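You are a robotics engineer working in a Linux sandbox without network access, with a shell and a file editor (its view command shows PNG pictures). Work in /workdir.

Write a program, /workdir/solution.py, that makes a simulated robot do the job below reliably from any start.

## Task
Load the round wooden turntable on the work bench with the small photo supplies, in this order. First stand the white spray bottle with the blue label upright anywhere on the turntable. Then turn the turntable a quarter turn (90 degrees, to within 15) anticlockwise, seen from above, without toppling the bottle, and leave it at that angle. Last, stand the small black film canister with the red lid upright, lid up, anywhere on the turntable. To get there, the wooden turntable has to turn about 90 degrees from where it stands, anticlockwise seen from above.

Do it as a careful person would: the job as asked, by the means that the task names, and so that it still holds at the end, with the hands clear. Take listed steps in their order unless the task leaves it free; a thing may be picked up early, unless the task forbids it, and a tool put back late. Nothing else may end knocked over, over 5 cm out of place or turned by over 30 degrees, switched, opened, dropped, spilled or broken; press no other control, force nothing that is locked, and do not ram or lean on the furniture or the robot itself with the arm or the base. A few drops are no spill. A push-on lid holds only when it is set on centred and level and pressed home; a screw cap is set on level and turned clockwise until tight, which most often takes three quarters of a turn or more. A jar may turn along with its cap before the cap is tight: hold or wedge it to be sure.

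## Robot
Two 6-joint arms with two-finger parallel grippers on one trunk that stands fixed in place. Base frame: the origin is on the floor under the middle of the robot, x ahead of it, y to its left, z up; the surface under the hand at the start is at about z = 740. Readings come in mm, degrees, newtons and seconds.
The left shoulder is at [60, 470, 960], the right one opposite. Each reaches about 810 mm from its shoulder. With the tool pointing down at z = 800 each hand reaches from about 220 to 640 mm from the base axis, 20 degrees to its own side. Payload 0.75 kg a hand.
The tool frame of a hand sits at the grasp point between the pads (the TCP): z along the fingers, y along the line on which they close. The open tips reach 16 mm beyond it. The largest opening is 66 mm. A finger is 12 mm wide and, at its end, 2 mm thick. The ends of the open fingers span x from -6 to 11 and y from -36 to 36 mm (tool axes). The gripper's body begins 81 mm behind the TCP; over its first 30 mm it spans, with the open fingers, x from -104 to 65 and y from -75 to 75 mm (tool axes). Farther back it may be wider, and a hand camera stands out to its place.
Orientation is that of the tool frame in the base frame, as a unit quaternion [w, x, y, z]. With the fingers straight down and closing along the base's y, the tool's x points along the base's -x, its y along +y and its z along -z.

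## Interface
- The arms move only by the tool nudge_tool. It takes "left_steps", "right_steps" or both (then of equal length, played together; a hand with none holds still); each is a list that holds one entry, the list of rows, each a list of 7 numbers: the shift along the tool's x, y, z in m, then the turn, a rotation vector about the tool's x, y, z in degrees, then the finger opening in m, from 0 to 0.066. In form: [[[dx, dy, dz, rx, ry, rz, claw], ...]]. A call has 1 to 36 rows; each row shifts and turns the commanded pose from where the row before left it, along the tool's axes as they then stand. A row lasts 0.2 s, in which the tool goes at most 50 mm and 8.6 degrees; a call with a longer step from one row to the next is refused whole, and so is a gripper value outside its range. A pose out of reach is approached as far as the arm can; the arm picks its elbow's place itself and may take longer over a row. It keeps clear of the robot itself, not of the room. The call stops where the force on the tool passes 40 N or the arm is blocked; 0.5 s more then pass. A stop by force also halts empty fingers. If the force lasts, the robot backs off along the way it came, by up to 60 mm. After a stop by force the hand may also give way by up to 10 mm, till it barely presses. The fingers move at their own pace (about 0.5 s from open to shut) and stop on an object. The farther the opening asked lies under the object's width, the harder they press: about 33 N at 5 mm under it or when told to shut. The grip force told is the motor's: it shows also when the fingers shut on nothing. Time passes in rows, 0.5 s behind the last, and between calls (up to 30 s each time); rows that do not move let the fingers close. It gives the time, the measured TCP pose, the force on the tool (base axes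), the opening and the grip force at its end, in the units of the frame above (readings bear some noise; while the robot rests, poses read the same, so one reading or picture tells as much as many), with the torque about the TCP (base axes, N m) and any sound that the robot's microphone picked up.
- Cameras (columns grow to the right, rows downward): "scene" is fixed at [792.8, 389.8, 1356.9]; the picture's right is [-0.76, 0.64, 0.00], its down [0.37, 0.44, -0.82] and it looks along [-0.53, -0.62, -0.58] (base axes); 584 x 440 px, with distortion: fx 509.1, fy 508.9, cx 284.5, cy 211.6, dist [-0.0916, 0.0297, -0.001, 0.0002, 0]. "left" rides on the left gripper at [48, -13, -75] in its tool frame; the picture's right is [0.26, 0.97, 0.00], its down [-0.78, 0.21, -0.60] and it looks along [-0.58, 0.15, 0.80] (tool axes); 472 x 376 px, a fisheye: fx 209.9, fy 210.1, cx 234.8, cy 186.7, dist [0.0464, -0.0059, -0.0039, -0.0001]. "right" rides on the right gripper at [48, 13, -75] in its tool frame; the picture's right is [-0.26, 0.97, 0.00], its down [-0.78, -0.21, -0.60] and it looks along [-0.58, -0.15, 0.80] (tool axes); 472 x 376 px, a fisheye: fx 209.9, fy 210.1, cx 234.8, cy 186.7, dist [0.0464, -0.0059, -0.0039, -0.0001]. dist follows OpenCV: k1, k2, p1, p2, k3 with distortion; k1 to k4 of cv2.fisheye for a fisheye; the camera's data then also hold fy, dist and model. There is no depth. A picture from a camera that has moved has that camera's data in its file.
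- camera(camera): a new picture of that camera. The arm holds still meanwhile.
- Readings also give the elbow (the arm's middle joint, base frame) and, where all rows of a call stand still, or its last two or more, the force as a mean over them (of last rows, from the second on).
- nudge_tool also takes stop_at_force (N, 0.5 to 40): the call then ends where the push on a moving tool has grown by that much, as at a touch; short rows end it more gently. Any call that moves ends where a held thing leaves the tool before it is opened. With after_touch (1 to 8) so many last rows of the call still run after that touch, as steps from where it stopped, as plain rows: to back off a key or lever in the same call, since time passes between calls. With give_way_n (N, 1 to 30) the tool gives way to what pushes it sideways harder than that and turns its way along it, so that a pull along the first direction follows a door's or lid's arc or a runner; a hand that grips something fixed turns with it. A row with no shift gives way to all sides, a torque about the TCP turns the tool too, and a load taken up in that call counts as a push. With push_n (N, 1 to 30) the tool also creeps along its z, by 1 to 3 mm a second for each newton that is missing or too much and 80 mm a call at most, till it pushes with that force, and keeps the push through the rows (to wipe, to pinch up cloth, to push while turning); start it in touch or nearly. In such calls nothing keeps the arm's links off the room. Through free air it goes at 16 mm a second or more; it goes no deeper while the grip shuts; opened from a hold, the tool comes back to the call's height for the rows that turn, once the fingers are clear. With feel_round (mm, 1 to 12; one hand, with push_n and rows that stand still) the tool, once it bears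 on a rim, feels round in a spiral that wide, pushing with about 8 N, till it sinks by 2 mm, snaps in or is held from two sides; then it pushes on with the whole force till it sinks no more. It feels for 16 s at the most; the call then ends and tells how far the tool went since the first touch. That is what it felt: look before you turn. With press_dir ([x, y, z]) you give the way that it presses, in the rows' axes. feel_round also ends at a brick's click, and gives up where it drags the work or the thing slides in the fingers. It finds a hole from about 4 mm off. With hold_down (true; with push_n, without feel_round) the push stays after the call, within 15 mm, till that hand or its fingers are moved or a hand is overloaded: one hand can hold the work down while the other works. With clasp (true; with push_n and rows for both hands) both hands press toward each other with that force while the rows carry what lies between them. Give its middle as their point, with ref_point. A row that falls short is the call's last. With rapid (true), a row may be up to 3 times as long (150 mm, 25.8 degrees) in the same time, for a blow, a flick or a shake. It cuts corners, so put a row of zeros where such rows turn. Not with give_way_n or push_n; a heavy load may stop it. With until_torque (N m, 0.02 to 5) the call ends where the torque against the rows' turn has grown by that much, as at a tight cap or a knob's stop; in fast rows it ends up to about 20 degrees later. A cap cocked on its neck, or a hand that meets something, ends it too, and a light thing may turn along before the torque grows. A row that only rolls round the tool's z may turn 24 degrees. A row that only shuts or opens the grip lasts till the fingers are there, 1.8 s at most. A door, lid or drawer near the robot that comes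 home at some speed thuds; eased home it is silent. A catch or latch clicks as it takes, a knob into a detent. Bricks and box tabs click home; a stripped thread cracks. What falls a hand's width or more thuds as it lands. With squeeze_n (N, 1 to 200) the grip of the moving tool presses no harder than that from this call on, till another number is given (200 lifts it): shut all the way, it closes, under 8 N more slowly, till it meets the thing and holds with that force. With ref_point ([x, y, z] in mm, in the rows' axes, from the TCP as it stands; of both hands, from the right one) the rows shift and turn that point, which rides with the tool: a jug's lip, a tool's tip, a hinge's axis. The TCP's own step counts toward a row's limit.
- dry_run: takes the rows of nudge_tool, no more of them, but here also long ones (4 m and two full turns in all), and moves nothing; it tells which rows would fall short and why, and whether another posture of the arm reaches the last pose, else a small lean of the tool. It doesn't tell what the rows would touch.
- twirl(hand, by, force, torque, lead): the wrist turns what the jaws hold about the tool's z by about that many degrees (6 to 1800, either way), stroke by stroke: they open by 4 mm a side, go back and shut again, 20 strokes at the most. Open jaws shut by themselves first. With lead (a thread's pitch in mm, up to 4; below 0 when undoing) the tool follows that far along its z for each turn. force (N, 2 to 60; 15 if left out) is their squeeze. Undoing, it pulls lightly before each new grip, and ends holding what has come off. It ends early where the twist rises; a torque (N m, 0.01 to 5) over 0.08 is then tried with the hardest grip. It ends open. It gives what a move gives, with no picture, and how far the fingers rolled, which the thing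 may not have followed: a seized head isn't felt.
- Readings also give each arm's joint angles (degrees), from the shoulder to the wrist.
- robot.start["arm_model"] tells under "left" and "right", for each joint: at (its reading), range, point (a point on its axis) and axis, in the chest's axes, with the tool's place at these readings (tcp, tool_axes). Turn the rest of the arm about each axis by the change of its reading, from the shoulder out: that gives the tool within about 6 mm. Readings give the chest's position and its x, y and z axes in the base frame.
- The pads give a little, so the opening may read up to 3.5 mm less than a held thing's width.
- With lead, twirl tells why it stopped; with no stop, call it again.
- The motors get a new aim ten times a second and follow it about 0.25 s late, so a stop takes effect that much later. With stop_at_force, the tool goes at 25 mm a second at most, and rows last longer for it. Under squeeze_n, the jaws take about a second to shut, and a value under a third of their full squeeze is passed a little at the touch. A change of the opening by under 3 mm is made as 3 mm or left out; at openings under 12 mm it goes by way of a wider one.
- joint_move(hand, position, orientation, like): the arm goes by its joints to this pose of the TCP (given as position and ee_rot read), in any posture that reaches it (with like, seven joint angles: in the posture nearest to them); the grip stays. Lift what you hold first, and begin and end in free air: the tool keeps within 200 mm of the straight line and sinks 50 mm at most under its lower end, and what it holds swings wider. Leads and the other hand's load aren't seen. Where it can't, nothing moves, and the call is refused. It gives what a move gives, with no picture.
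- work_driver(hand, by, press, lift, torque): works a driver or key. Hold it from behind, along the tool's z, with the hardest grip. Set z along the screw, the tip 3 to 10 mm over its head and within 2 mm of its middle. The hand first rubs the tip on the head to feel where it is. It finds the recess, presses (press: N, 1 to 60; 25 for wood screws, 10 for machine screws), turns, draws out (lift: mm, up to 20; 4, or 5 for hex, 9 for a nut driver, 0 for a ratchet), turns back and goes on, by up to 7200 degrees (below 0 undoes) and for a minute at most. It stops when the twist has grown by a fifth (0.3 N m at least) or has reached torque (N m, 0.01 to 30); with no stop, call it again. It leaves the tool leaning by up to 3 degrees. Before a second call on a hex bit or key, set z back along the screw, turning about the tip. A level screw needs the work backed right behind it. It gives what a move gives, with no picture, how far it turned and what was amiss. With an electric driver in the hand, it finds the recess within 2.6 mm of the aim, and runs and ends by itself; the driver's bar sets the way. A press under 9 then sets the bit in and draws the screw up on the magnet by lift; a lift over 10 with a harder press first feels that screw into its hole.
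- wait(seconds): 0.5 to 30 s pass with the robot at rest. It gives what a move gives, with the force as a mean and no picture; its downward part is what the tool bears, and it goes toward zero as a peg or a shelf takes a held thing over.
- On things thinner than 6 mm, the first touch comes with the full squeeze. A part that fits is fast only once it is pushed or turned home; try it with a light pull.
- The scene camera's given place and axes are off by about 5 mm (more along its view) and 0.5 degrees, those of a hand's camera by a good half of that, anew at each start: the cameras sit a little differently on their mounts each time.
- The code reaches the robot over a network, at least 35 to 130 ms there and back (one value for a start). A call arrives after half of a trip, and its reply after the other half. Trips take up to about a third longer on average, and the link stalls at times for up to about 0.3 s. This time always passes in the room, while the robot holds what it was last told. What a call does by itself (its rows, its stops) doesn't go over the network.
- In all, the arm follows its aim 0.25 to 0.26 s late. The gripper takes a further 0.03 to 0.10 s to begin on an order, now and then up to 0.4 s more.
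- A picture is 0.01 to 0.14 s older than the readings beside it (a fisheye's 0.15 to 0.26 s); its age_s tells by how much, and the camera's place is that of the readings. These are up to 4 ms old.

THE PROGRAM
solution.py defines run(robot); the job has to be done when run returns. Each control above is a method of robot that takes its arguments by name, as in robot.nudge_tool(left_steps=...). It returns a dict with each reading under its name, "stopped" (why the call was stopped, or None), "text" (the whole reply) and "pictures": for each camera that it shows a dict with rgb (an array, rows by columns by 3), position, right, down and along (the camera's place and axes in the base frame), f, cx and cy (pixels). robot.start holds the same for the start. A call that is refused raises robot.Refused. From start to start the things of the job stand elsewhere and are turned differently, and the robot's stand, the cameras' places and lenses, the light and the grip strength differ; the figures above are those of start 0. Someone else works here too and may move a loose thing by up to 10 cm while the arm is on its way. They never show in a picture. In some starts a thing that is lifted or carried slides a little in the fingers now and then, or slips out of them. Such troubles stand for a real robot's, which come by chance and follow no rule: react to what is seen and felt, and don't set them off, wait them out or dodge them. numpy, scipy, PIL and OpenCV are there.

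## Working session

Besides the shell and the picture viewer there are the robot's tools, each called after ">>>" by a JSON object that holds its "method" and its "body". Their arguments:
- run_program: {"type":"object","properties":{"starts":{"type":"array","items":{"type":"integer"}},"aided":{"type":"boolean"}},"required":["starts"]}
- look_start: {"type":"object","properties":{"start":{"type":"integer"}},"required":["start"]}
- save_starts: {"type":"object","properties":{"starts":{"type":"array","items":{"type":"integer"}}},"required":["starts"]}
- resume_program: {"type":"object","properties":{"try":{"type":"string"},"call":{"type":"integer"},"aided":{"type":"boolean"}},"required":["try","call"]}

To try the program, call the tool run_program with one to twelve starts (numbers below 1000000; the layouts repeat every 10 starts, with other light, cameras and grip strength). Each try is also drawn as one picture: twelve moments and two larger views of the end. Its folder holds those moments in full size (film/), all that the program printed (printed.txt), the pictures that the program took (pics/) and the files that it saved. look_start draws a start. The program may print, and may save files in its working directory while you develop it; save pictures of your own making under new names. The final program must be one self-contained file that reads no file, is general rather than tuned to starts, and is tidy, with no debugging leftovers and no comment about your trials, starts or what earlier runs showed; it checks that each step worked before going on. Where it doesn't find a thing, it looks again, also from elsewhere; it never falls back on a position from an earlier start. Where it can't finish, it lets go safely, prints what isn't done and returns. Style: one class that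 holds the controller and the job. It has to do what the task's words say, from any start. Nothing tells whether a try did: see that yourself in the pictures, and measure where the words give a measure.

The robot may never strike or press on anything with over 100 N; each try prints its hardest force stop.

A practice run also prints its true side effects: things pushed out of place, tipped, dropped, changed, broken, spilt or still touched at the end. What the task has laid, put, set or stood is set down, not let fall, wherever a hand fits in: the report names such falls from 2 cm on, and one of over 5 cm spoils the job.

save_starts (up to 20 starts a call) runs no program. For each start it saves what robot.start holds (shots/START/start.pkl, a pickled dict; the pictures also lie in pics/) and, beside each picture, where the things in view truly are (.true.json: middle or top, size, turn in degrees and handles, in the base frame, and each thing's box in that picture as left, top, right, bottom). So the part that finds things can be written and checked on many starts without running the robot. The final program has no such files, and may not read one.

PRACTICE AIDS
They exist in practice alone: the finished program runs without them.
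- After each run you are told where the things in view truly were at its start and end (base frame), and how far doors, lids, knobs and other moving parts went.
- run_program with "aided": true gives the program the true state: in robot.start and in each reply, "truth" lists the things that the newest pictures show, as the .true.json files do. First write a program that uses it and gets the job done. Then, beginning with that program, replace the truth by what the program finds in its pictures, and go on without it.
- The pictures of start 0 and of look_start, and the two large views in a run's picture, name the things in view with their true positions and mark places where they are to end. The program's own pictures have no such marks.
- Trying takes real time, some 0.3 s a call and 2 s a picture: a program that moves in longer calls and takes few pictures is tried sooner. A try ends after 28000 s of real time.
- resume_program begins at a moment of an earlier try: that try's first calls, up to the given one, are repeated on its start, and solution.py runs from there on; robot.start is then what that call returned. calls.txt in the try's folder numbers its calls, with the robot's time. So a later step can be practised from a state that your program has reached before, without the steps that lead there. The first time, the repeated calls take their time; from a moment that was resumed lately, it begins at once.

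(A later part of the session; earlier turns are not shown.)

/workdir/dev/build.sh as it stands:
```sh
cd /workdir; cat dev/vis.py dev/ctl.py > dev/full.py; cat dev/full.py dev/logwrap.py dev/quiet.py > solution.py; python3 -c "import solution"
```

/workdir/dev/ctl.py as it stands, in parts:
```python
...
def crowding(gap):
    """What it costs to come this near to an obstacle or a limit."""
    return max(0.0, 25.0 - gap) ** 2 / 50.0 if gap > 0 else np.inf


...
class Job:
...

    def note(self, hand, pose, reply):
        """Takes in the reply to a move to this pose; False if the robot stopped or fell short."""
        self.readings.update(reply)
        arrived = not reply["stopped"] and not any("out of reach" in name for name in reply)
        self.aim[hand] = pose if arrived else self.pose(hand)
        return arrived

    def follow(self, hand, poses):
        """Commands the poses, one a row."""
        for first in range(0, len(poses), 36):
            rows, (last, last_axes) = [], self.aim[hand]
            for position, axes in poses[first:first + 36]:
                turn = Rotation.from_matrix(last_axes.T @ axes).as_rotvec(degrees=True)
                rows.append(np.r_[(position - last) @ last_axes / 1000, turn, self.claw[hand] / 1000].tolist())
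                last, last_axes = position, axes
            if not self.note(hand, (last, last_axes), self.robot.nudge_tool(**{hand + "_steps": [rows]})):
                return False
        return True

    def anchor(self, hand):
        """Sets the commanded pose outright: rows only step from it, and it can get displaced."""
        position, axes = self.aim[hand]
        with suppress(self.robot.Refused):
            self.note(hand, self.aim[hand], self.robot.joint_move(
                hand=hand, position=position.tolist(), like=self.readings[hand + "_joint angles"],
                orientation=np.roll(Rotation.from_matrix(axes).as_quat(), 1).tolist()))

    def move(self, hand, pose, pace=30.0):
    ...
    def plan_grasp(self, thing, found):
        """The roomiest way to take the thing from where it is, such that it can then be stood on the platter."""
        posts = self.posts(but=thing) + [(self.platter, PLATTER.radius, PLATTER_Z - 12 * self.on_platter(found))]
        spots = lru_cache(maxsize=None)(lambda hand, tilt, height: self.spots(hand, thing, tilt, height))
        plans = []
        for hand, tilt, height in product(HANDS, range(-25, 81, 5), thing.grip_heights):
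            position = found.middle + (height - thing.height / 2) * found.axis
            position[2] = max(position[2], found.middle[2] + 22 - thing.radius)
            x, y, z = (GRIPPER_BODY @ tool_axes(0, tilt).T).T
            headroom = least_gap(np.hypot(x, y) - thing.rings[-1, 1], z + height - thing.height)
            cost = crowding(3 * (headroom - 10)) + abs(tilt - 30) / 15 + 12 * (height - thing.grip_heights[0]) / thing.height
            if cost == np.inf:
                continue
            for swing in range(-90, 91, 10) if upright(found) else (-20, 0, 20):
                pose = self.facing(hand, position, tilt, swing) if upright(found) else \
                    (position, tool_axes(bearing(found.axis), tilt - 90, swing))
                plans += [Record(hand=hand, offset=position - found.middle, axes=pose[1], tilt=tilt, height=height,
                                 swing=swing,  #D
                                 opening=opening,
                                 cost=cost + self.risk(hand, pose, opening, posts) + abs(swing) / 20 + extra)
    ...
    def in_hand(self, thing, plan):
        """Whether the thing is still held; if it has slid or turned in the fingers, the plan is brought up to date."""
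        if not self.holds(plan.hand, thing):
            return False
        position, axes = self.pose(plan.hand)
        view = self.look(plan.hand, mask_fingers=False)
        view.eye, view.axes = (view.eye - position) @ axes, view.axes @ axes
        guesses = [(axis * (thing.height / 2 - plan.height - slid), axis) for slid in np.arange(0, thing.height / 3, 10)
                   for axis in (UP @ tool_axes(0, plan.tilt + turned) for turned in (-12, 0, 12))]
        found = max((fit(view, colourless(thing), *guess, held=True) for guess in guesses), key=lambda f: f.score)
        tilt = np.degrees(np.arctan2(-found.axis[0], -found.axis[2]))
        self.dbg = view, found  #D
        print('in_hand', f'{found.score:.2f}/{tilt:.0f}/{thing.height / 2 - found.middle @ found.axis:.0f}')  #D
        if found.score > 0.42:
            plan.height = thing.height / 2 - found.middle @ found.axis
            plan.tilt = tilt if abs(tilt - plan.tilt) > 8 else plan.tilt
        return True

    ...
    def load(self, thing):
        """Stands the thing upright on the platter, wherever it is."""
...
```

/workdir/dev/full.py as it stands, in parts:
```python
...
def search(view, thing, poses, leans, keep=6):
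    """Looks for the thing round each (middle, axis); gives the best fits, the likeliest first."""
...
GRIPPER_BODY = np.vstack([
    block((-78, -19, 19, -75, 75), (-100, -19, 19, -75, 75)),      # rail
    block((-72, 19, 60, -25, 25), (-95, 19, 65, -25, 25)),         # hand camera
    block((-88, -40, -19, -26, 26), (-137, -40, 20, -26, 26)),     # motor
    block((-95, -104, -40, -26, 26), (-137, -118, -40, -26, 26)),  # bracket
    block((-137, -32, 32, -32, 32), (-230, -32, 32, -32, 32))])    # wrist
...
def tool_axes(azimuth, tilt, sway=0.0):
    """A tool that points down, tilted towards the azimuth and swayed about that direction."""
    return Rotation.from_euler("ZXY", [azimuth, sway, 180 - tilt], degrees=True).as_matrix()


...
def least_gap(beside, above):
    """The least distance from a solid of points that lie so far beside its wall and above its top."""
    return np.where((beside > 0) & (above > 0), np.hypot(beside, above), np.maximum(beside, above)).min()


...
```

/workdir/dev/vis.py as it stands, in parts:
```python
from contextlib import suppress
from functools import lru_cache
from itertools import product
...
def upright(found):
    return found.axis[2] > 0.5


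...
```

```bash
cd /workdir && cat dev/summ.py dev/slide.py dev/replay.py dev/t6.py dev/pk.py dev/show.sh; ls runs | tail -30
```

```text
import sys,glob,re
for d in sorted(glob.glob(f'/workdir/runs/{sys.argv[1]}*/out.txt')):
    L=open(d).read().splitlines(); o=[]
    for l in L:
        w=l.split()
        if not w: continue
        if l.startswith('  #'):
            if 'STOP' in l: o.append(f'\n    !!{w[0]} '+l[l.index('STOP'):][:90]+'\n   ')
            if 'heard' in l: o.append(f'!!{w[0]} '+l[l.index('heard'):])
            if 'REFUSED' in l: o.append(l)
        elif w[0]=='inspect': o.append('i'+w[3]+('' if '1.]' in l.split('[')[2] else 'L'))
        elif w[0]=='sighting': o.append('s'+w[3])
        elif w[0]=='stands': o.append('S'+w[3])
        elif w[0]=='take': pass
        elif w[0]=='carry': o.append('c('+' '.join(w[1:]).replace('[ ','[').replace('.','',2)+')')
        elif w[0]=='in_hand': o.append('h'+w[1])
        elif w[0]=='platter_in': o+=['p'+w[1]]*(float(w[1])<0.55)
        elif w[0]=='angle': o.append(f'A{w[2]}({w[1]})')
        elif w[0]=='plan': o.append('\n   ['+' '.join(w[1:])+']')
        elif w[0]=='stroke': o.append('stroke')
        elif w[0]=='platter': o.append('P'+w[1])
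        else: o.append(l)
    print(d.split('/')[-2],' '.join(o))
import sys,glob,pickle,numpy as np
for d in sorted(glob.glob(f'/workdir/runs/{sys.argv[1]}*/log.pkl')):
    log=pickle.load(open(d,'rb')); R=dict(log[0][1]); o=[]; last=None
    for n,(name,r,k) in enumerate(log):
        if name=='nudge_tool': R.update(r)
        if name=='camera' and k['camera']!='scene':
            h=k['camera']
            if R[h+'_grip_force']>10 and R[h+'_opening']>15:
                p=np.array(R[h+'_position'])
                ts=[t for t in r.get('truth',[]) if t['name'] in('lens cleaner spray','film canister') and np.linalg.norm(t['centre']-p)<90]
                for t in ts: o.append(('' if last==t['name'] else f"| {t['name'][0]}#{n} ")+f"{p[2]-t['centre'][2]:.0f}/{t['tilt']}"); last=t['name']
            else: last=None
    print(d.split('/')[-2][4:],*o)
import sys,pickle,importlib; sys.path.insert(0,'/workdir/dev')
import numpy as np, full as F
from functools import lru_cache
@lru_cache(maxsize=3)
def getlog(run): return pickle.load(open(f'/workdir/runs/{run}/log.pkl','rb'))
class Fake:
    Refused=RuntimeError
    def __init__(s,log,n): s.start=log[0][1]; s.r=log[n][1]
    def camera(s,camera): return s.r
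def truth(r,name):
    return next((t for t in r.get('truth') or [] if t['name']==name),None)
def at(run,n):
    """job, view, camera as at call n"""
    log=getlog(run); job=F.Job(Fake(log,n))
    for name,r,k in log[1:n]:
        if name!='camera': job.readings.update(r)
    job.aim={h:job.pose(h) for h in F.HANDS}
    t=next(t for _,r,_ in log for t in [truth(r,'wooden turntable')] if t)
    job.platter=np.array(t['centre'][:2]+[756.5])
    cam=log[n][2]['camera']
    return job,job.look(cam),cam
from t_scene import truth,load
from full import *
import time
def desc(j,th,f):
    t0=time.time(); p=j.plan_grasp(th,f)
    if not p: return None,None,f'NONE {time.time()-t0:.0f}s'
    w=j.plan_carry(p.hand,th,(f.middle+p.offset,p.axes),j.spots(p.hand,th,p.tilt,p.height))
    return p,w,f"{p.hand[0]} t{p.tilt} s{p.swing} h{p.height} o{p.opening:.0f} c{p.cost:.1f} ->{(w.pose[0]-j.platter)[:2].round().astype(int)} s{j.polar(p.hand,w.pose)[3]:.0f} l{w.lift} c{w.cost:.1f} {time.time()-t0:.0f}s"
if __name__=='__main__':
  for s in range(10):
    j=Job(Record(start=load(s))); T=truth(s); j.platter=np.append(T['wooden turntable']['centre'][:2],756.5)
    p,w,a=desc(j,BOTTLE,Record(middle=np.append(T['lens cleaner spray']['centre'][:2],811.5),axis=UP))
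    j.known[BOTTLE.name]=b=Record(middle=at_height(w.pose[0],844.5),axis=UP)
    k=j.plan_stroke(98); h=k.hand
    b.middle=j.platter+rotation(90*UP)@(b.middle-j.platter)
    c=desc(j,CANISTER,Record(middle=np.append(T['film canister']['centre'][:2],766),axis=UP))[2]
    print(s,a,'|',round(k.end-bearing(j.shoulder[h]-j.platter)),h[0],k.by,k.radius,k.tilt,k.swing,round(k.cost,1),'|',c)
# usage: pk.py cols scale RUN:n,n,n RUN:n ...
import sys; sys.path.insert(0,'/workdir/dev')
from mont import *
ims=[]; sc=float(sys.argv[2])
for a in sys.argv[3:]:
    d,ns=a.split(':'); log=pickle.load(open(f'/workdir/runs/{d}/log.pkl','rb'))
    for part in ns.split(','):
        lo,hi=(part.split('-')+[part])[:2]
        for n in range(int(lo),int(hi)+1):
            for c,p in log[n][1]['pictures'].items():
                im=cv2.resize(p['rgb'],(int(472*sc),int(376*sc)),interpolation=cv2.INTER_AREA); im=(255*(im/255.)**0.8).astype(np.uint8)
                cv2.putText(im,f'{d[9:]}#{n}',(3,14),0,0.45,(255,255,0),1); ims.append(im)
save('/workdir/dev/z.png',mont(ims,int(sys.argv[1])))
# usage: show.sh RUN from to
awk -v a=$2 -v b=$3 '/^  #[0-9]/{n=substr($1,2)+0} n>=a&&n<=b' /workdir/runs/$1/out.txt | sed 's/nudge //; s/, / /g; s/  */ /g; s/film canister/C/; s/spray bottle/B/; s/ t=[0-9.]*//' | cut -c1-125
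007_start0
007_start3
007_start4
008_start7
009_start0
009_start1
009_start2
009_start3
009_start6
009_start7
009_start8
009_start9
010_start10
010_start11
010_start12
010_start13
010_start14
010_start15
010_start16
010_start17
010_start18
010_start19
011_start18
012_start18
013_start12
013_start13
013_start19
013_start20
013_start23
013_start29
```

```bash
cd /workdir && export OMP_NUM_THREADS=1 OPENBLAS_NUM_THREADS=1; python3 dev/slide.py 009; python3 dev/slide.py 010; python3 dev/slide.py 013; python3 dev/summ.py 013 | tr -s ' '; nproc
```

```text
start0 | l#15 17/0 17/3 19/1 | f#77 6/0 7/2 | l#81 39/90 | f#81 9/2
start1 | l#14 10/0 10/1 10/2 | f#82 7/1 6/1 7/1
start2 | l#15 13/1 12/3 13/1 | f#62 9/1 9/2 9/2
start3 | l#14 12/0 | l#35 12/0 32/3 29/5 | f#95 21/3 21/4 | l#100 19/0 | f#100 25/4
start6 | l#34 10/1 9/2 11/2 | l#72 13/0 13/1 13/1 | f#153 39/1 39/2 40/2 | f#178 2/87 1/88 | l#182 30/0 | f#182 11/7
start7 | l#15 10/0 10/1 10/1 | f#89 6/0 8/2 5/4
start8 | l#15 10/0 42/2 42/1 | f#75 8/1 7/2 8/1
start9 | l#14 11/0 10/2 10/0 | f#79 5/0 6/3 | l#84 -2/0 | f#84 6/3
start10 | l#18 14/0 14/2 9/2 9/2 | f#66 10/0 10/2 14/2 13/1
start11 | l#22 7/1 6/1 4/2 7/3 | f#74 8/0 8/2 9/1 9/1
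start12 | l#17 11/0 45/2 44/3 43/7 | f#61 10/1 11/3 11/3 11/3
start13 | l#17 9/0 67/3 54/46 | f#81 24/1 23/3 28/3 27/0
start14 | l#16 15/0 15/2 17/2 16/2 | f#81 7/0 7/2 6/1 7/1
start15 | l#19 11/1 11/3 14/2 13/2 | f#89 5/0 5/2 4/2 4/2
start16 | l#17 6/1 6/2 6/2 7/2 | f#66 5/0 4/1 4/1 4/0
start17 | l#16 16/1 16/1 19/2 18/2 | f#62 9/1 9/2 7/2 8/3
start18 | l#18 15/0 15/2 15/1 15/1 | f#78 13/2 13/3 14/2 13/1
start19 | l#16 15/0 72/2 72/2 | l#37 17/0 61/1 45/46
start12 | l#17 11/0 11/2 11/2 13/2 13/3 | f#71 2/4 2/5 2/6 6/4 7/4
start13 | l#18 7/0 6/2 13/8 13/8 | f#73 27/2 27/3 27/4 27/11 27/10
start19 | l#15 15/0 35/1 35/1 34/4 35/5 | f#90 0/2 1/3 0/4 -2/2 -2/2
start20 | l#17 12/0 12/3 12/3 8/1 7/0 | f#69 8/0 8/2 12/2 11/1
start23 | l#19 7/1 6/3 5/3 9/5 10/4 | f#77 26/0 25/2 25/2 23/1 | l#95 -13/0 | f#95 23/2
start29 | l#15 16/0 16/2 15/2 10/3 10/3 | f#69 8/0 9/1 10/2 6/0 6/1
013_start12 s0.72 
 [left 30 0 74 66.0 1.7] i0.81 i0.8 i0.7 h0.73/31/74 c([8 -29] 0 24 0.0) h0.74/31/73 h0.73/30/74 h0.70/30/76 i0.81 A3.0(0.64) stroke A87.0(0.66) S i0.64 i0.23L s0.85 
 [right 45 -20 34 66.0 6.1] i0.91 i0.92 i0.91 h0.75/45/29 c([-30 -104] 0 24 4.1) h0.76/45/29 h0.74/45/29 h0.73/45/29 i0.83 A87.5(0.67) S i0.64 i0.32L S i0.73 Done.
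013_start13 s0.72 
 [left 35 -30 66 66.0 5.0] i0.75 i0.8 i0.73 h0.60/38/72 c([-31 0] 0 24 2.6) h0.56/44/68 c([-31 -30] 0 24 2.1) h0.68/36/75 i0.79 A0.0(0.84) stroke A89.0(0.82) S i0.75 s0.74 
 [right 60 20 52 66.0 21.5] i0.9 i0.88 i0.88 h0.77/51/48 c([-40 -94] 59 24 6.2) h0.77/57/48 h0.76/52/48 h0.76/50/48 i0.82 A89.0(0.77) S i0.77 S i0.6 i0.35L Done.
013_start19 s0.64 
 [right 45 -10 58 66.0 2.3] i0.81 i0.73 i0.7 h0.68/45/72 c([-1 -30] 29 24 2.3) h0.70/42/91 h0.70/40/91 h0.66/38/97 i0.85 A0.0(0.72) stroke A82.0(0.71) stroke A90.0(0.76) S i0.54 i0.24L i0.55 i0.25L s0.81 
 [right 60 30 34 50.0 7.7] i0.89 i0.88 i0.9 h0.74/60/31 c([-39 -95] 30 24 1.7) h0.75/60/31 h0.74/61/31 h0.68/60/30 i0.88 A90.5(0.68) S i0.56 i0.28L S i0.74 Done.
013_start20 s0.65 
 [right 40 0 58 66.0 1.7] i0.79 i0.76 i0.7 h0.66/39/70 c([-15 -26] -29 24 0.9) h0.67/39/69 h0.65/39/70 h0.63/39/70 i0.86 A-1.0(0.81) stroke A90.0(0.73) S i0.65 i0.51L s0.82 
 [right -25 0 34 66.0 8.5] i0.69 i0.92 i0.88 h0.86/-23/32 c([-25 -102] -89 24 4.8) h0.88/-26/32 h0.82/-24/32 i0.75 A90.0(0.65) S i0.64 i0.51L S i0.73 Done.
013_start23 s0.73 
 [left 35 -30 66 66.0 4.7] i0.71 i0.76 i0.74 h0.60/39/71 c([-31 0] 0 24 2.2) h0.60/39/70 h0.59/39/70 h0.63/39/71 i0.78 A0.0(0.81) stroke A88.5(0.79) S i0.75 s0.61 
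 [right 40 0 52 66.0 33.4] i0.84 i0.85 i0.87 h0.79/37/50 c([-70 -64] -29 173.0 16.3) h0.79/37/50 h0.78/40/49 h0.77/39/49 i0.69 A91.0(0.73) S i0.74 S i0.62 i0.52L Done.
013_start29 s0.7 
 [right 45 -10 58 66.0 2.4] i0.82 i0.73 i0.74 h0.71/44/71 c([-1 -30] 29 24 3.8) h0.70/42/70 h0.71/42/70 h0.73/42/71 i0.87 A0.5(0.77) stroke A85.0(0.72) S i0.75 s0.85 
 [right 60 30 40 50.0 9.5] i0.89 i0.89 i0.89 h0.77/60/35 c([-39 -95] 29 24 2.3) h0.81/60/35 h0.80/60/36 h0.78/60/35 i0.89 A85.5(0.66) S i0.72 S i0.81 Done.
1
```

```bash
cd /workdir && export OMP_NUM_THREADS=1 OPENBLAS_NUM_THREADS=1; cat > dev/moved.py <<'E'
import sys,glob,re,numpy as np
for d in sorted(glob.glob(f'/workdir/runs/{sys.argv[1]}*/out.txt')):
    last={}; o=[]; gripped=False
    for l in open(d):
        if l.startswith('  #') and ' op ' in l:
            m=re.search(r'op ([\d.-]+)/(\d+)',l)
            if 15<float(m[1])<50 and int(m[2])>10: last={}
        if ' cam ' in l:
            for k,v in re.findall(r'([BC])\[([^\]]*)\]',l):
                p=np.array(eval(v))
                if k in last and np.linalg.norm(p-last[k])>8 and p[2]<(815 if k=='B' else 780): o.append(f'{l.split()[0]} {k} {last[k]}->{p}')
                last[k]=p
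    if o: print(d.split('/')[-2],*o)
E
python3 dev/moved.py 0
```

```text
009_start3 #93 C [ 684 -147  765]->[ 693 -148  765]
010_start13 #25 B [494  11 828]->[500   9 793] #42 B [500   9 793]->[528 -69 793]
010_start19 #46 B [490 -84 828]->[495 -80 793]
```

```bash
cd /workdir && export OMP_NUM_THREADS=1 OPENBLAS_NUM_THREADS=1; cat > dev/moved.py <<'E'
import sys,glob,pickle,numpy as np
for d in sorted(glob.glob(f'/workdir/runs/{sys.argv[1]}*/log.pkl')):
    log=pickle.load(open(d,'rb')); last={}; o=[]; R=dict(log[0][1])
    for n,(name,r,k) in enumerate(log):
        if name in('nudge_tool','joint_move'): R.update(r)
        for t in r.get('truth') or []:
            if 'centre' not in t: continue
            p=np.array(t['centre'],float); key=t['name']
            near=min(np.linalg.norm(p-R[h+'_position']) for h in('left','right'))
            if key in last and np.linalg.norm(p-last[key][0])>8 and min(near,last[key][1])>70: o.append(f'#{n} {key} {last[key][0].round()}->{p.round()} near {near:.0f}')
            last[key]=(p,near)
    if o: print(d.split('/')[-2],*o[:4])
E
python3 dev/moved.py 0 | cut -c1-260; python3 - <<'E'
import pickle
log=pickle.load(open('/workdir/runs/013_start12/log.pkl','rb'))
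for t in log[0][1]['truth']: print({k:v for k,v in t.items() if k in('name','centre','size')})
E
```

```text
002_start5 #13 lens cleaner spray [479. 327. 801.]->[477. 319. 801.] near 319 #13 lens cleaner pump head [479. 327. 875.]->[477. 319. 875.] near 256 #15 lens cleaner spray [477. 319. 801.]->[473. 322. 844.] near 281 #15 lens cleaner pump head [477. 319. 875.]-
007_start0 #47 lens cleaner spray [ 486. -247.  834.]->[ 458. -258.  834.] near 121 #47 lens cleaner pump head [ 486. -247.  908.]->[ 458. -258.  908.] near 162 #55 rear lens cap [ 318. -646.  747.]->[ 219. -742.  747.] near 289 #56 rear lens cap [ 219. -742. 
007_start3 #47 lens cleaner spray [558.   8. 834.]->[525.  -3. 834.] near 105 #47 lens cleaner pump head [558.   8. 908.]->[525.  -3. 908.] near 152
007_start4 #53 lens cleaner spray [528.  60. 834.]->[515.  54. 834.] near 122 #53 lens cleaner pump head [528.  60. 908.]->[515.  54. 908.] near 162 #61 rear lens cap [ 680. -470.  747.]->[ 682. -332.  747.] near 230 #61 rear lens cap [ 682. -332.  747.]->[ 68
009_start0 #44 rear lens cap [ 318. -646.  747.]->[ 334. -758.  747.] near 405 #45 rear lens cap [ 334. -758.  747.]->[ 318. -646.  747.] near 297 #45 rear lens cap [ 318. -646.  747.]->[ 334. -758.  747.] near 403 #46 rear lens cap [ 334. -758.  747.]->[ 318.
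009_start1 #46 lens cleaner spray [ 453. -181.  834.]->[ 460. -216.  834.] near 120 #46 lens cleaner pump head [ 453. -181.  908.]->[ 460. -216.  908.] near 163 #78 rear lens cap [ 318. -576.  747.]->[ 334. -687.  747.] near 320 #79 rear lens cap [ 334. -687. 
009_start2 #44 lens cleaner spray [570. 147. 834.]->[578. 145. 834.] near 153 #44 lens cleaner pump head [570. 147. 908.]->[578. 145. 908.] near 188 #54 rear lens cap [ 732. -232.  747.]->[ 730. -370.  747.] near 329 #55 rear lens cap [ 730. -370.  747.]->[ 73
009_start3 #61 lens cleaner spray [548.  -3. 834.]->[534. -15. 834.] near 158 #61 lens cleaner pump head [548.  -3. 908.]->[534. -15. 908.] near 191
009_start6 #60 rear lens cap [ 318. -646.  747.]->[ 334. -758.  747.] near 362 #106 rear lens cap [ 334. -758.  747.]->[ 318. -646.  747.] near 432 #119 lens cleaner spray [ 474. -245.  834.]->[ 458. -273.  834.] near 119 #119 lens cleaner pump head [ 474. -24
009_start7 #44 lens cleaner spray [533. 100. 834.]->[526. 108. 834.] near 144 #44 lens cleaner pump head [533. 100. 908.]->[526. 108. 908.] near 180
009_start8 #38 lens cleaner spray [541.  50. 834.]->[527.  65. 834.] near 146 #38 lens cleaner pump head [541.  50. 908.]->[527.  65. 908.] near 182 #68 rear lens cap [ 682. -332.  747.]->[ 772. -400.  747.] near 283 #69 rear lens cap [ 772. -400.  747.]->[ 68
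009_start9 #45 lens cleaner spray [556. -21. 834.]->[552. -11. 834.] near 153 #45 lens cleaner pump head [556. -21. 908.]->[552. -11. 908.] near 187 #74 rear lens cap [ 929. -177.  747.]->[1025. -276.  747.] near 356 #75 rear lens cap [1025. -276.  747.]->[ 92
010_start10 #48 lens cleaner spray [ 461. -288.  834.]->[ 501. -281.  834.] near 157 #48 lens cleaner pump head [ 461. -288.  908.]->[ 501. -281.  908.] near 191 #61 rear lens cap [ 318. -646.  747.]->[ 219. -742.  747.] near 270 #62 rear lens cap [ 219. -742.
010_start11 #21 lens cleaner pump head [ 655. -112.  875.]->[ 659. -119.  875.] near 73 #23 lens cleaner pump head [ 659. -119.  875.]->[ 656. -122.  906.] near 73 #24 lens cleaner pump head [ 656. -122.  906.]->[ 654. -124.  946.] near 74 #26 lens cleaner pum
010_start12 #42 lens cleaner spray [579. 128. 834.]->[597. 156. 834.] near 152 #42 lens cleaner pump head [579. 128. 908.]->[597. 156. 908.] near 187 #51 rear lens cap [ 732. -232.  747.]->[ 730. -370.  747.] near 368 #52 rear lens cap [ 730. -370.  747.]->[ 7
010_start13 #41 lens cleaner spray [501.  10. 793.]->[528. -69. 793.] near 122 #41 lens cleaner pump head [556. -40. 793.]->[569.  -7. 793.] near 155
010_start14 #45 lens cleaner spray [522.  24. 834.]->[551.  49. 834.] near 154 #45 lens cleaner pump head [522.  24. 908.]->[551.  49. 908.] near 188
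010_start15 #51 lens cleaner spray [527.  71. 834.]->[554. 104. 834.] near 160 #51 lens cleaner pump head [527.  71. 908.]->[554. 104. 908.] near 194 #81 rear lens cap [ 682. -282.  747.]->[ 680. -420.  747.] near 334 #82 rear lens cap [ 680. -420.  747.]->[ 6
010_start16 #48 lens cleaner spray [ 453. -281.  834.]->[ 494. -289.  834.] near 133 #48 lens cleaner pump head [ 453. -281.  908.]->[ 494. -289.  908.] near 172 #61 rear lens cap [ 318. -646.  747.]->[ 334. -758.  747.] near 266 #62 rear lens cap [ 334. -758.
010_start17 #42 lens cleaner spray [524.  75. 834.]->[550.  99. 834.] near 159 #42 lens cleaner pump head [524.  75. 908.]->[550.  99. 908.] near 192 #53 rear lens cap [ 680. -420.  747.]->[ 682. -282.  747.] near 257 #85 rear lens cap [ 682. -282.  747.]->[ 6
010_start18 #55 lens cleaner spray [519.  23. 834.]->[551.  43. 834.] near 163 #55 lens cleaner pump head [519.  23. 908.]->[551.  43. 908.] near 196
010_start19 #43 lens cleaner spray [490. -84. 828.]->[495. -80. 793.] near 94
013_start12 #52 lens cleaner spray [579. 125. 834.]->[600. 152. 834.] near 159 #52 lens cleaner pump head [579. 125. 908.]->[600. 152. 908.] near 193 #63 rear lens cap [ 732. -232.  747.]->[ 730. -370.  747.] near 363 #64 rear lens cap [ 730. -370.  747.]->[ 7
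013_start13 #54 lens cleaner spray [521. -47. 834.]->[578. -44. 834.] near 169 #54 lens cleaner pump head [521. -47. 908.]->[578. -44. 908.] near 201
013_start19 #51 lens cleaner spray [539. -41. 834.]->[570. -29. 834.] near 139 #51 lens cleaner pump head [539. -41. 908.]->[570. -29. 908.] near 176
013_start20 #51 lens cleaner spray [ 458. -288.  834.]->[ 501. -284.  834.] near 144 #51 lens cleaner pump head [ 458. -288.  908.]->[ 501. -284.  908.] near 180 #52 rear lens cap [ 318. -646.  747.]->[ 334. -758.  747.] near 416 #53 rear lens cap [ 334. -758.
013_start23 #57 lens cleaner spray [509. -13. 834.]->[544. -56. 834.] near 149 #57 lens cleaner pump head [509. -13. 908.]->[544. -56. 908.] near 185
013_start29 #50 lens cleaner spray [545. -47. 834.]->[578. -22. 834.] near 143 #50 lens cleaner pump head [545. -47. 908.]->[578. -22. 908.] near 179
{'name': 'lens cleaner spray', 'centre': [592.0, 420.0, 801.0], 'size': [40.0, 40.0, 122.0]}
{'name': 'turntable platter', 'size': [300.0, 300.0]}
{'name': 'wooden turntable', 'centre': [575.0, 150.0, 763.0]}
{'name': 'film canister', 'centre': [580.0, -155.0, 765.0], 'size': [31.0, 31.0, 49.0]}
{'name': 'film canister lid', 'centre': [580.0, -155.0, 791.0], 'size': [34.0, 34.0, 3.0]}
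{'name': 'lens cleaner pump head', 'centre': [592.0, 420.0, 875.0]}
{'name': 'wide-angle lens front cap', 'centre': [732.0, -232.0, 841.0], 'size': [74.0, 74.0, 8.0]}
```

```bash
cd /workdir/dev && export OMP_NUM_THREADS=1 OPENBLAS_NUM_THREADS=1; python3 - <<'E'
from full import *
for h in (58,62,66,70,74,82):
    o=[]
    for tilt in range(0,81,10):
        x,y,z=(GRIPPER_BODY@tool_axes(0,tilt).T).T
        o.append(round(least_gap(np.hypot(x,y)-8.5,z+h-143)))
    print(h,o)
E
```

```text
58 [2, 1, 4, 11, 19, 33, 45, 58, 65]
62 [2, 1, 4, 14, 21, 34, 48, 59, 65]
66 [2, 3, 5, 16, 24, 35, 48, 59, 65]
70 [5, 6, 8, 16, 27, 36, 48, 59, 65]
74 [9, 9, 11, 17, 28, 38, 49, 59, 65]
82 [16, 17, 19, 22, 30, 40, 50, 59, 65]
```

```bash
cd /workdir/dev && export OMP_NUM_THREADS=1 OPENBLAS_NUM_THREADS=1; python3 - <<'E'
s=open('ctl.py').read()
def rep(a,b):
    global s
    assert s.count(a)==1,(s.count(a),a)
    s=s.replace(a,b)
rep("""            position = found.middle + (height - thing.height / 2) * found.axis
            position[2] = max(position[2], found.middle[2] + 22 - thing.radius)
""","""            position = found.middle + (height - thing.height / 2) * found.axis
            if not upright(found):
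                position[2] += 22 - thing.radius
""")
rep("""            cost = crowding(3 * (headroom - 10)) + abs(tilt - 30) / 15 + 12 * (height - thing.grip_heights[0]) / thing.height
""","""            cost = crowding(2 * headroom - 25) + abs(tilt - 30) / 15
            cost += 12 * (height - thing.grip_heights[0]) / thing.height
""")
rep("for turned in (-12, 0, 12))]","for turned in (-15, 0, 15))]")
rep("abs(tilt - plan.tilt) > 8 else","abs(tilt - plan.tilt) > 13 else")
rep("""            if not self.note(hand, (last, last_axes), self.robot.nudge_tool(**{hand + "_steps": [rows]})):
                return False
""","""            if not self.command(hand, (last, last_axes), self.robot.nudge_tool, {hand + "_steps": [rows]}):
                return False
""")
rep('''    def note(self, hand, pose, reply):
        """Takes in the reply to a move to this pose; False if the robot stopped or fell short."""
        self.readings.update(reply)
''','''    def command(self, hand, pose, control, arguments):
        """Calls a control that moves the hand to this pose; False if the robot refused, stopped or fell short."""
        try:
            reply = control(**arguments)
        except self.robot.Refused:
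            return False
        self.readings.update(reply)
''')
rep("""        with suppress(self.robot.Refused):
            self.note(hand, self.aim[hand], self.robot.joint_move(
                hand=hand, position=position.tolist(), like=self.readings[hand + "_joint angles"],
                orientation=np.roll(Rotation.from_matrix(axes).as_quat(), 1).tolist()))
""","""        self.command(hand, self.aim[hand], self.robot.joint_move, {
            "hand": hand, "position": position.tolist(), "like": self.readings[hand + "_joint angles"],
            "orientation": np.roll(Rotation.from_matrix(axes).as_quat(), 1).tolist()})
""")
open('ctl.py','w').write(s)
v=open('vis.py').read().replace("from contextlib import suppress\n","")
open('vis.py','w').write(v)
E
sh build.sh; cd /workdir/dev; time python3 t6.py
```

```text
0 r t45 s10 h58 o66 c2.5 ->[-15 -26] s30 l24 c0.8 1s | 0 r 98 138 10 0 8.1 | r t-25 s0 h34 o66 c7.6 ->[ -25 -102] s-90 l24 c3.9 17s
1 r t45 s-10 h58 o66 c2.4 ->[-11 -28] s-30 l24 c0.8 0s | 0 r 98 138 10 0 8.2 | r t30 s30 h34 o66 c2.7 ->[-79 -52] s30 l24 c0.8 1s
2 l t30 s0 h82 o66 c2.6 ->[  8 -29] s-0 l24 c0.0 0s | 15 l 98 125 20 0 6.3 | r t45 s20 h34 o66 c4.9 ->[ -31 -103] s-0 l24 c2.8 2s
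3 l t40 s-40 h66 o66 c5.8 ->[-1  0] s-0 l24 c2.3 2s | 30 l 98 125 30 0 7.6 | r t65 s20 h52 o66 c18.1 ->[-40 -95] s30 l24 c1.6 2s
4 l t40 s20 h66 o66 c2.5 ->[  3 -30] s-0 l24 c0.0 0s | 15 l 98 125 20 0 6.4 | r t30 s0 h34 o66 c0.0 ->[-63 -71] s-0 l24 c0.0 0s
5 l t45 s-30 h58 o66 c3.2 ->[  6 -29] s-30 l24 c0.8 1s | 15 l 98 125 20 0 6.3 | r t25 s0 h34 o66 c0.4 ->[-60 -74] s-0 l24 c0.1 1s
6 r t45 s10 h58 o66 c2.4 ->[-15 -26] s30 l24 c0.8 0s | 0 r 98 138 10 0 8.2 | r t30 s-30 h34 o66 c2.3 ->[-85 -42] s-30 l24 c0.8 1s
7 l t35 s-30 h74 o66 c3.6 ->[  6 -29] s-0 l24 c0.0 1s | 15 l 98 125 20 0 6.3 | r t30 s50 h34 o66 c2.7 ->[-60 -74] s-0 l24 c0.0 0s
8 l t40 s-20 h66 o66 c2.5 ->[  3 -30] s-0 l24 c0.0 0s | 15 l 98 125 20 0 6.4 | r t30 s0 h34 o66 c0.0 ->[-63 -71] s-0 l24 c0.0 0s
9 r t55 s-20 h58 o66 c3.5 ->[ -1 -30] s-30 l24 c0.8 1s | 30 l 98 125 30 0 7.6 | r t55 s20 h52 o50 c10.8 ->[-70 -65] s30 l24 c0.8 1s
real	0m32.252s
user	0m32.179s
sys	0m0.064s
```

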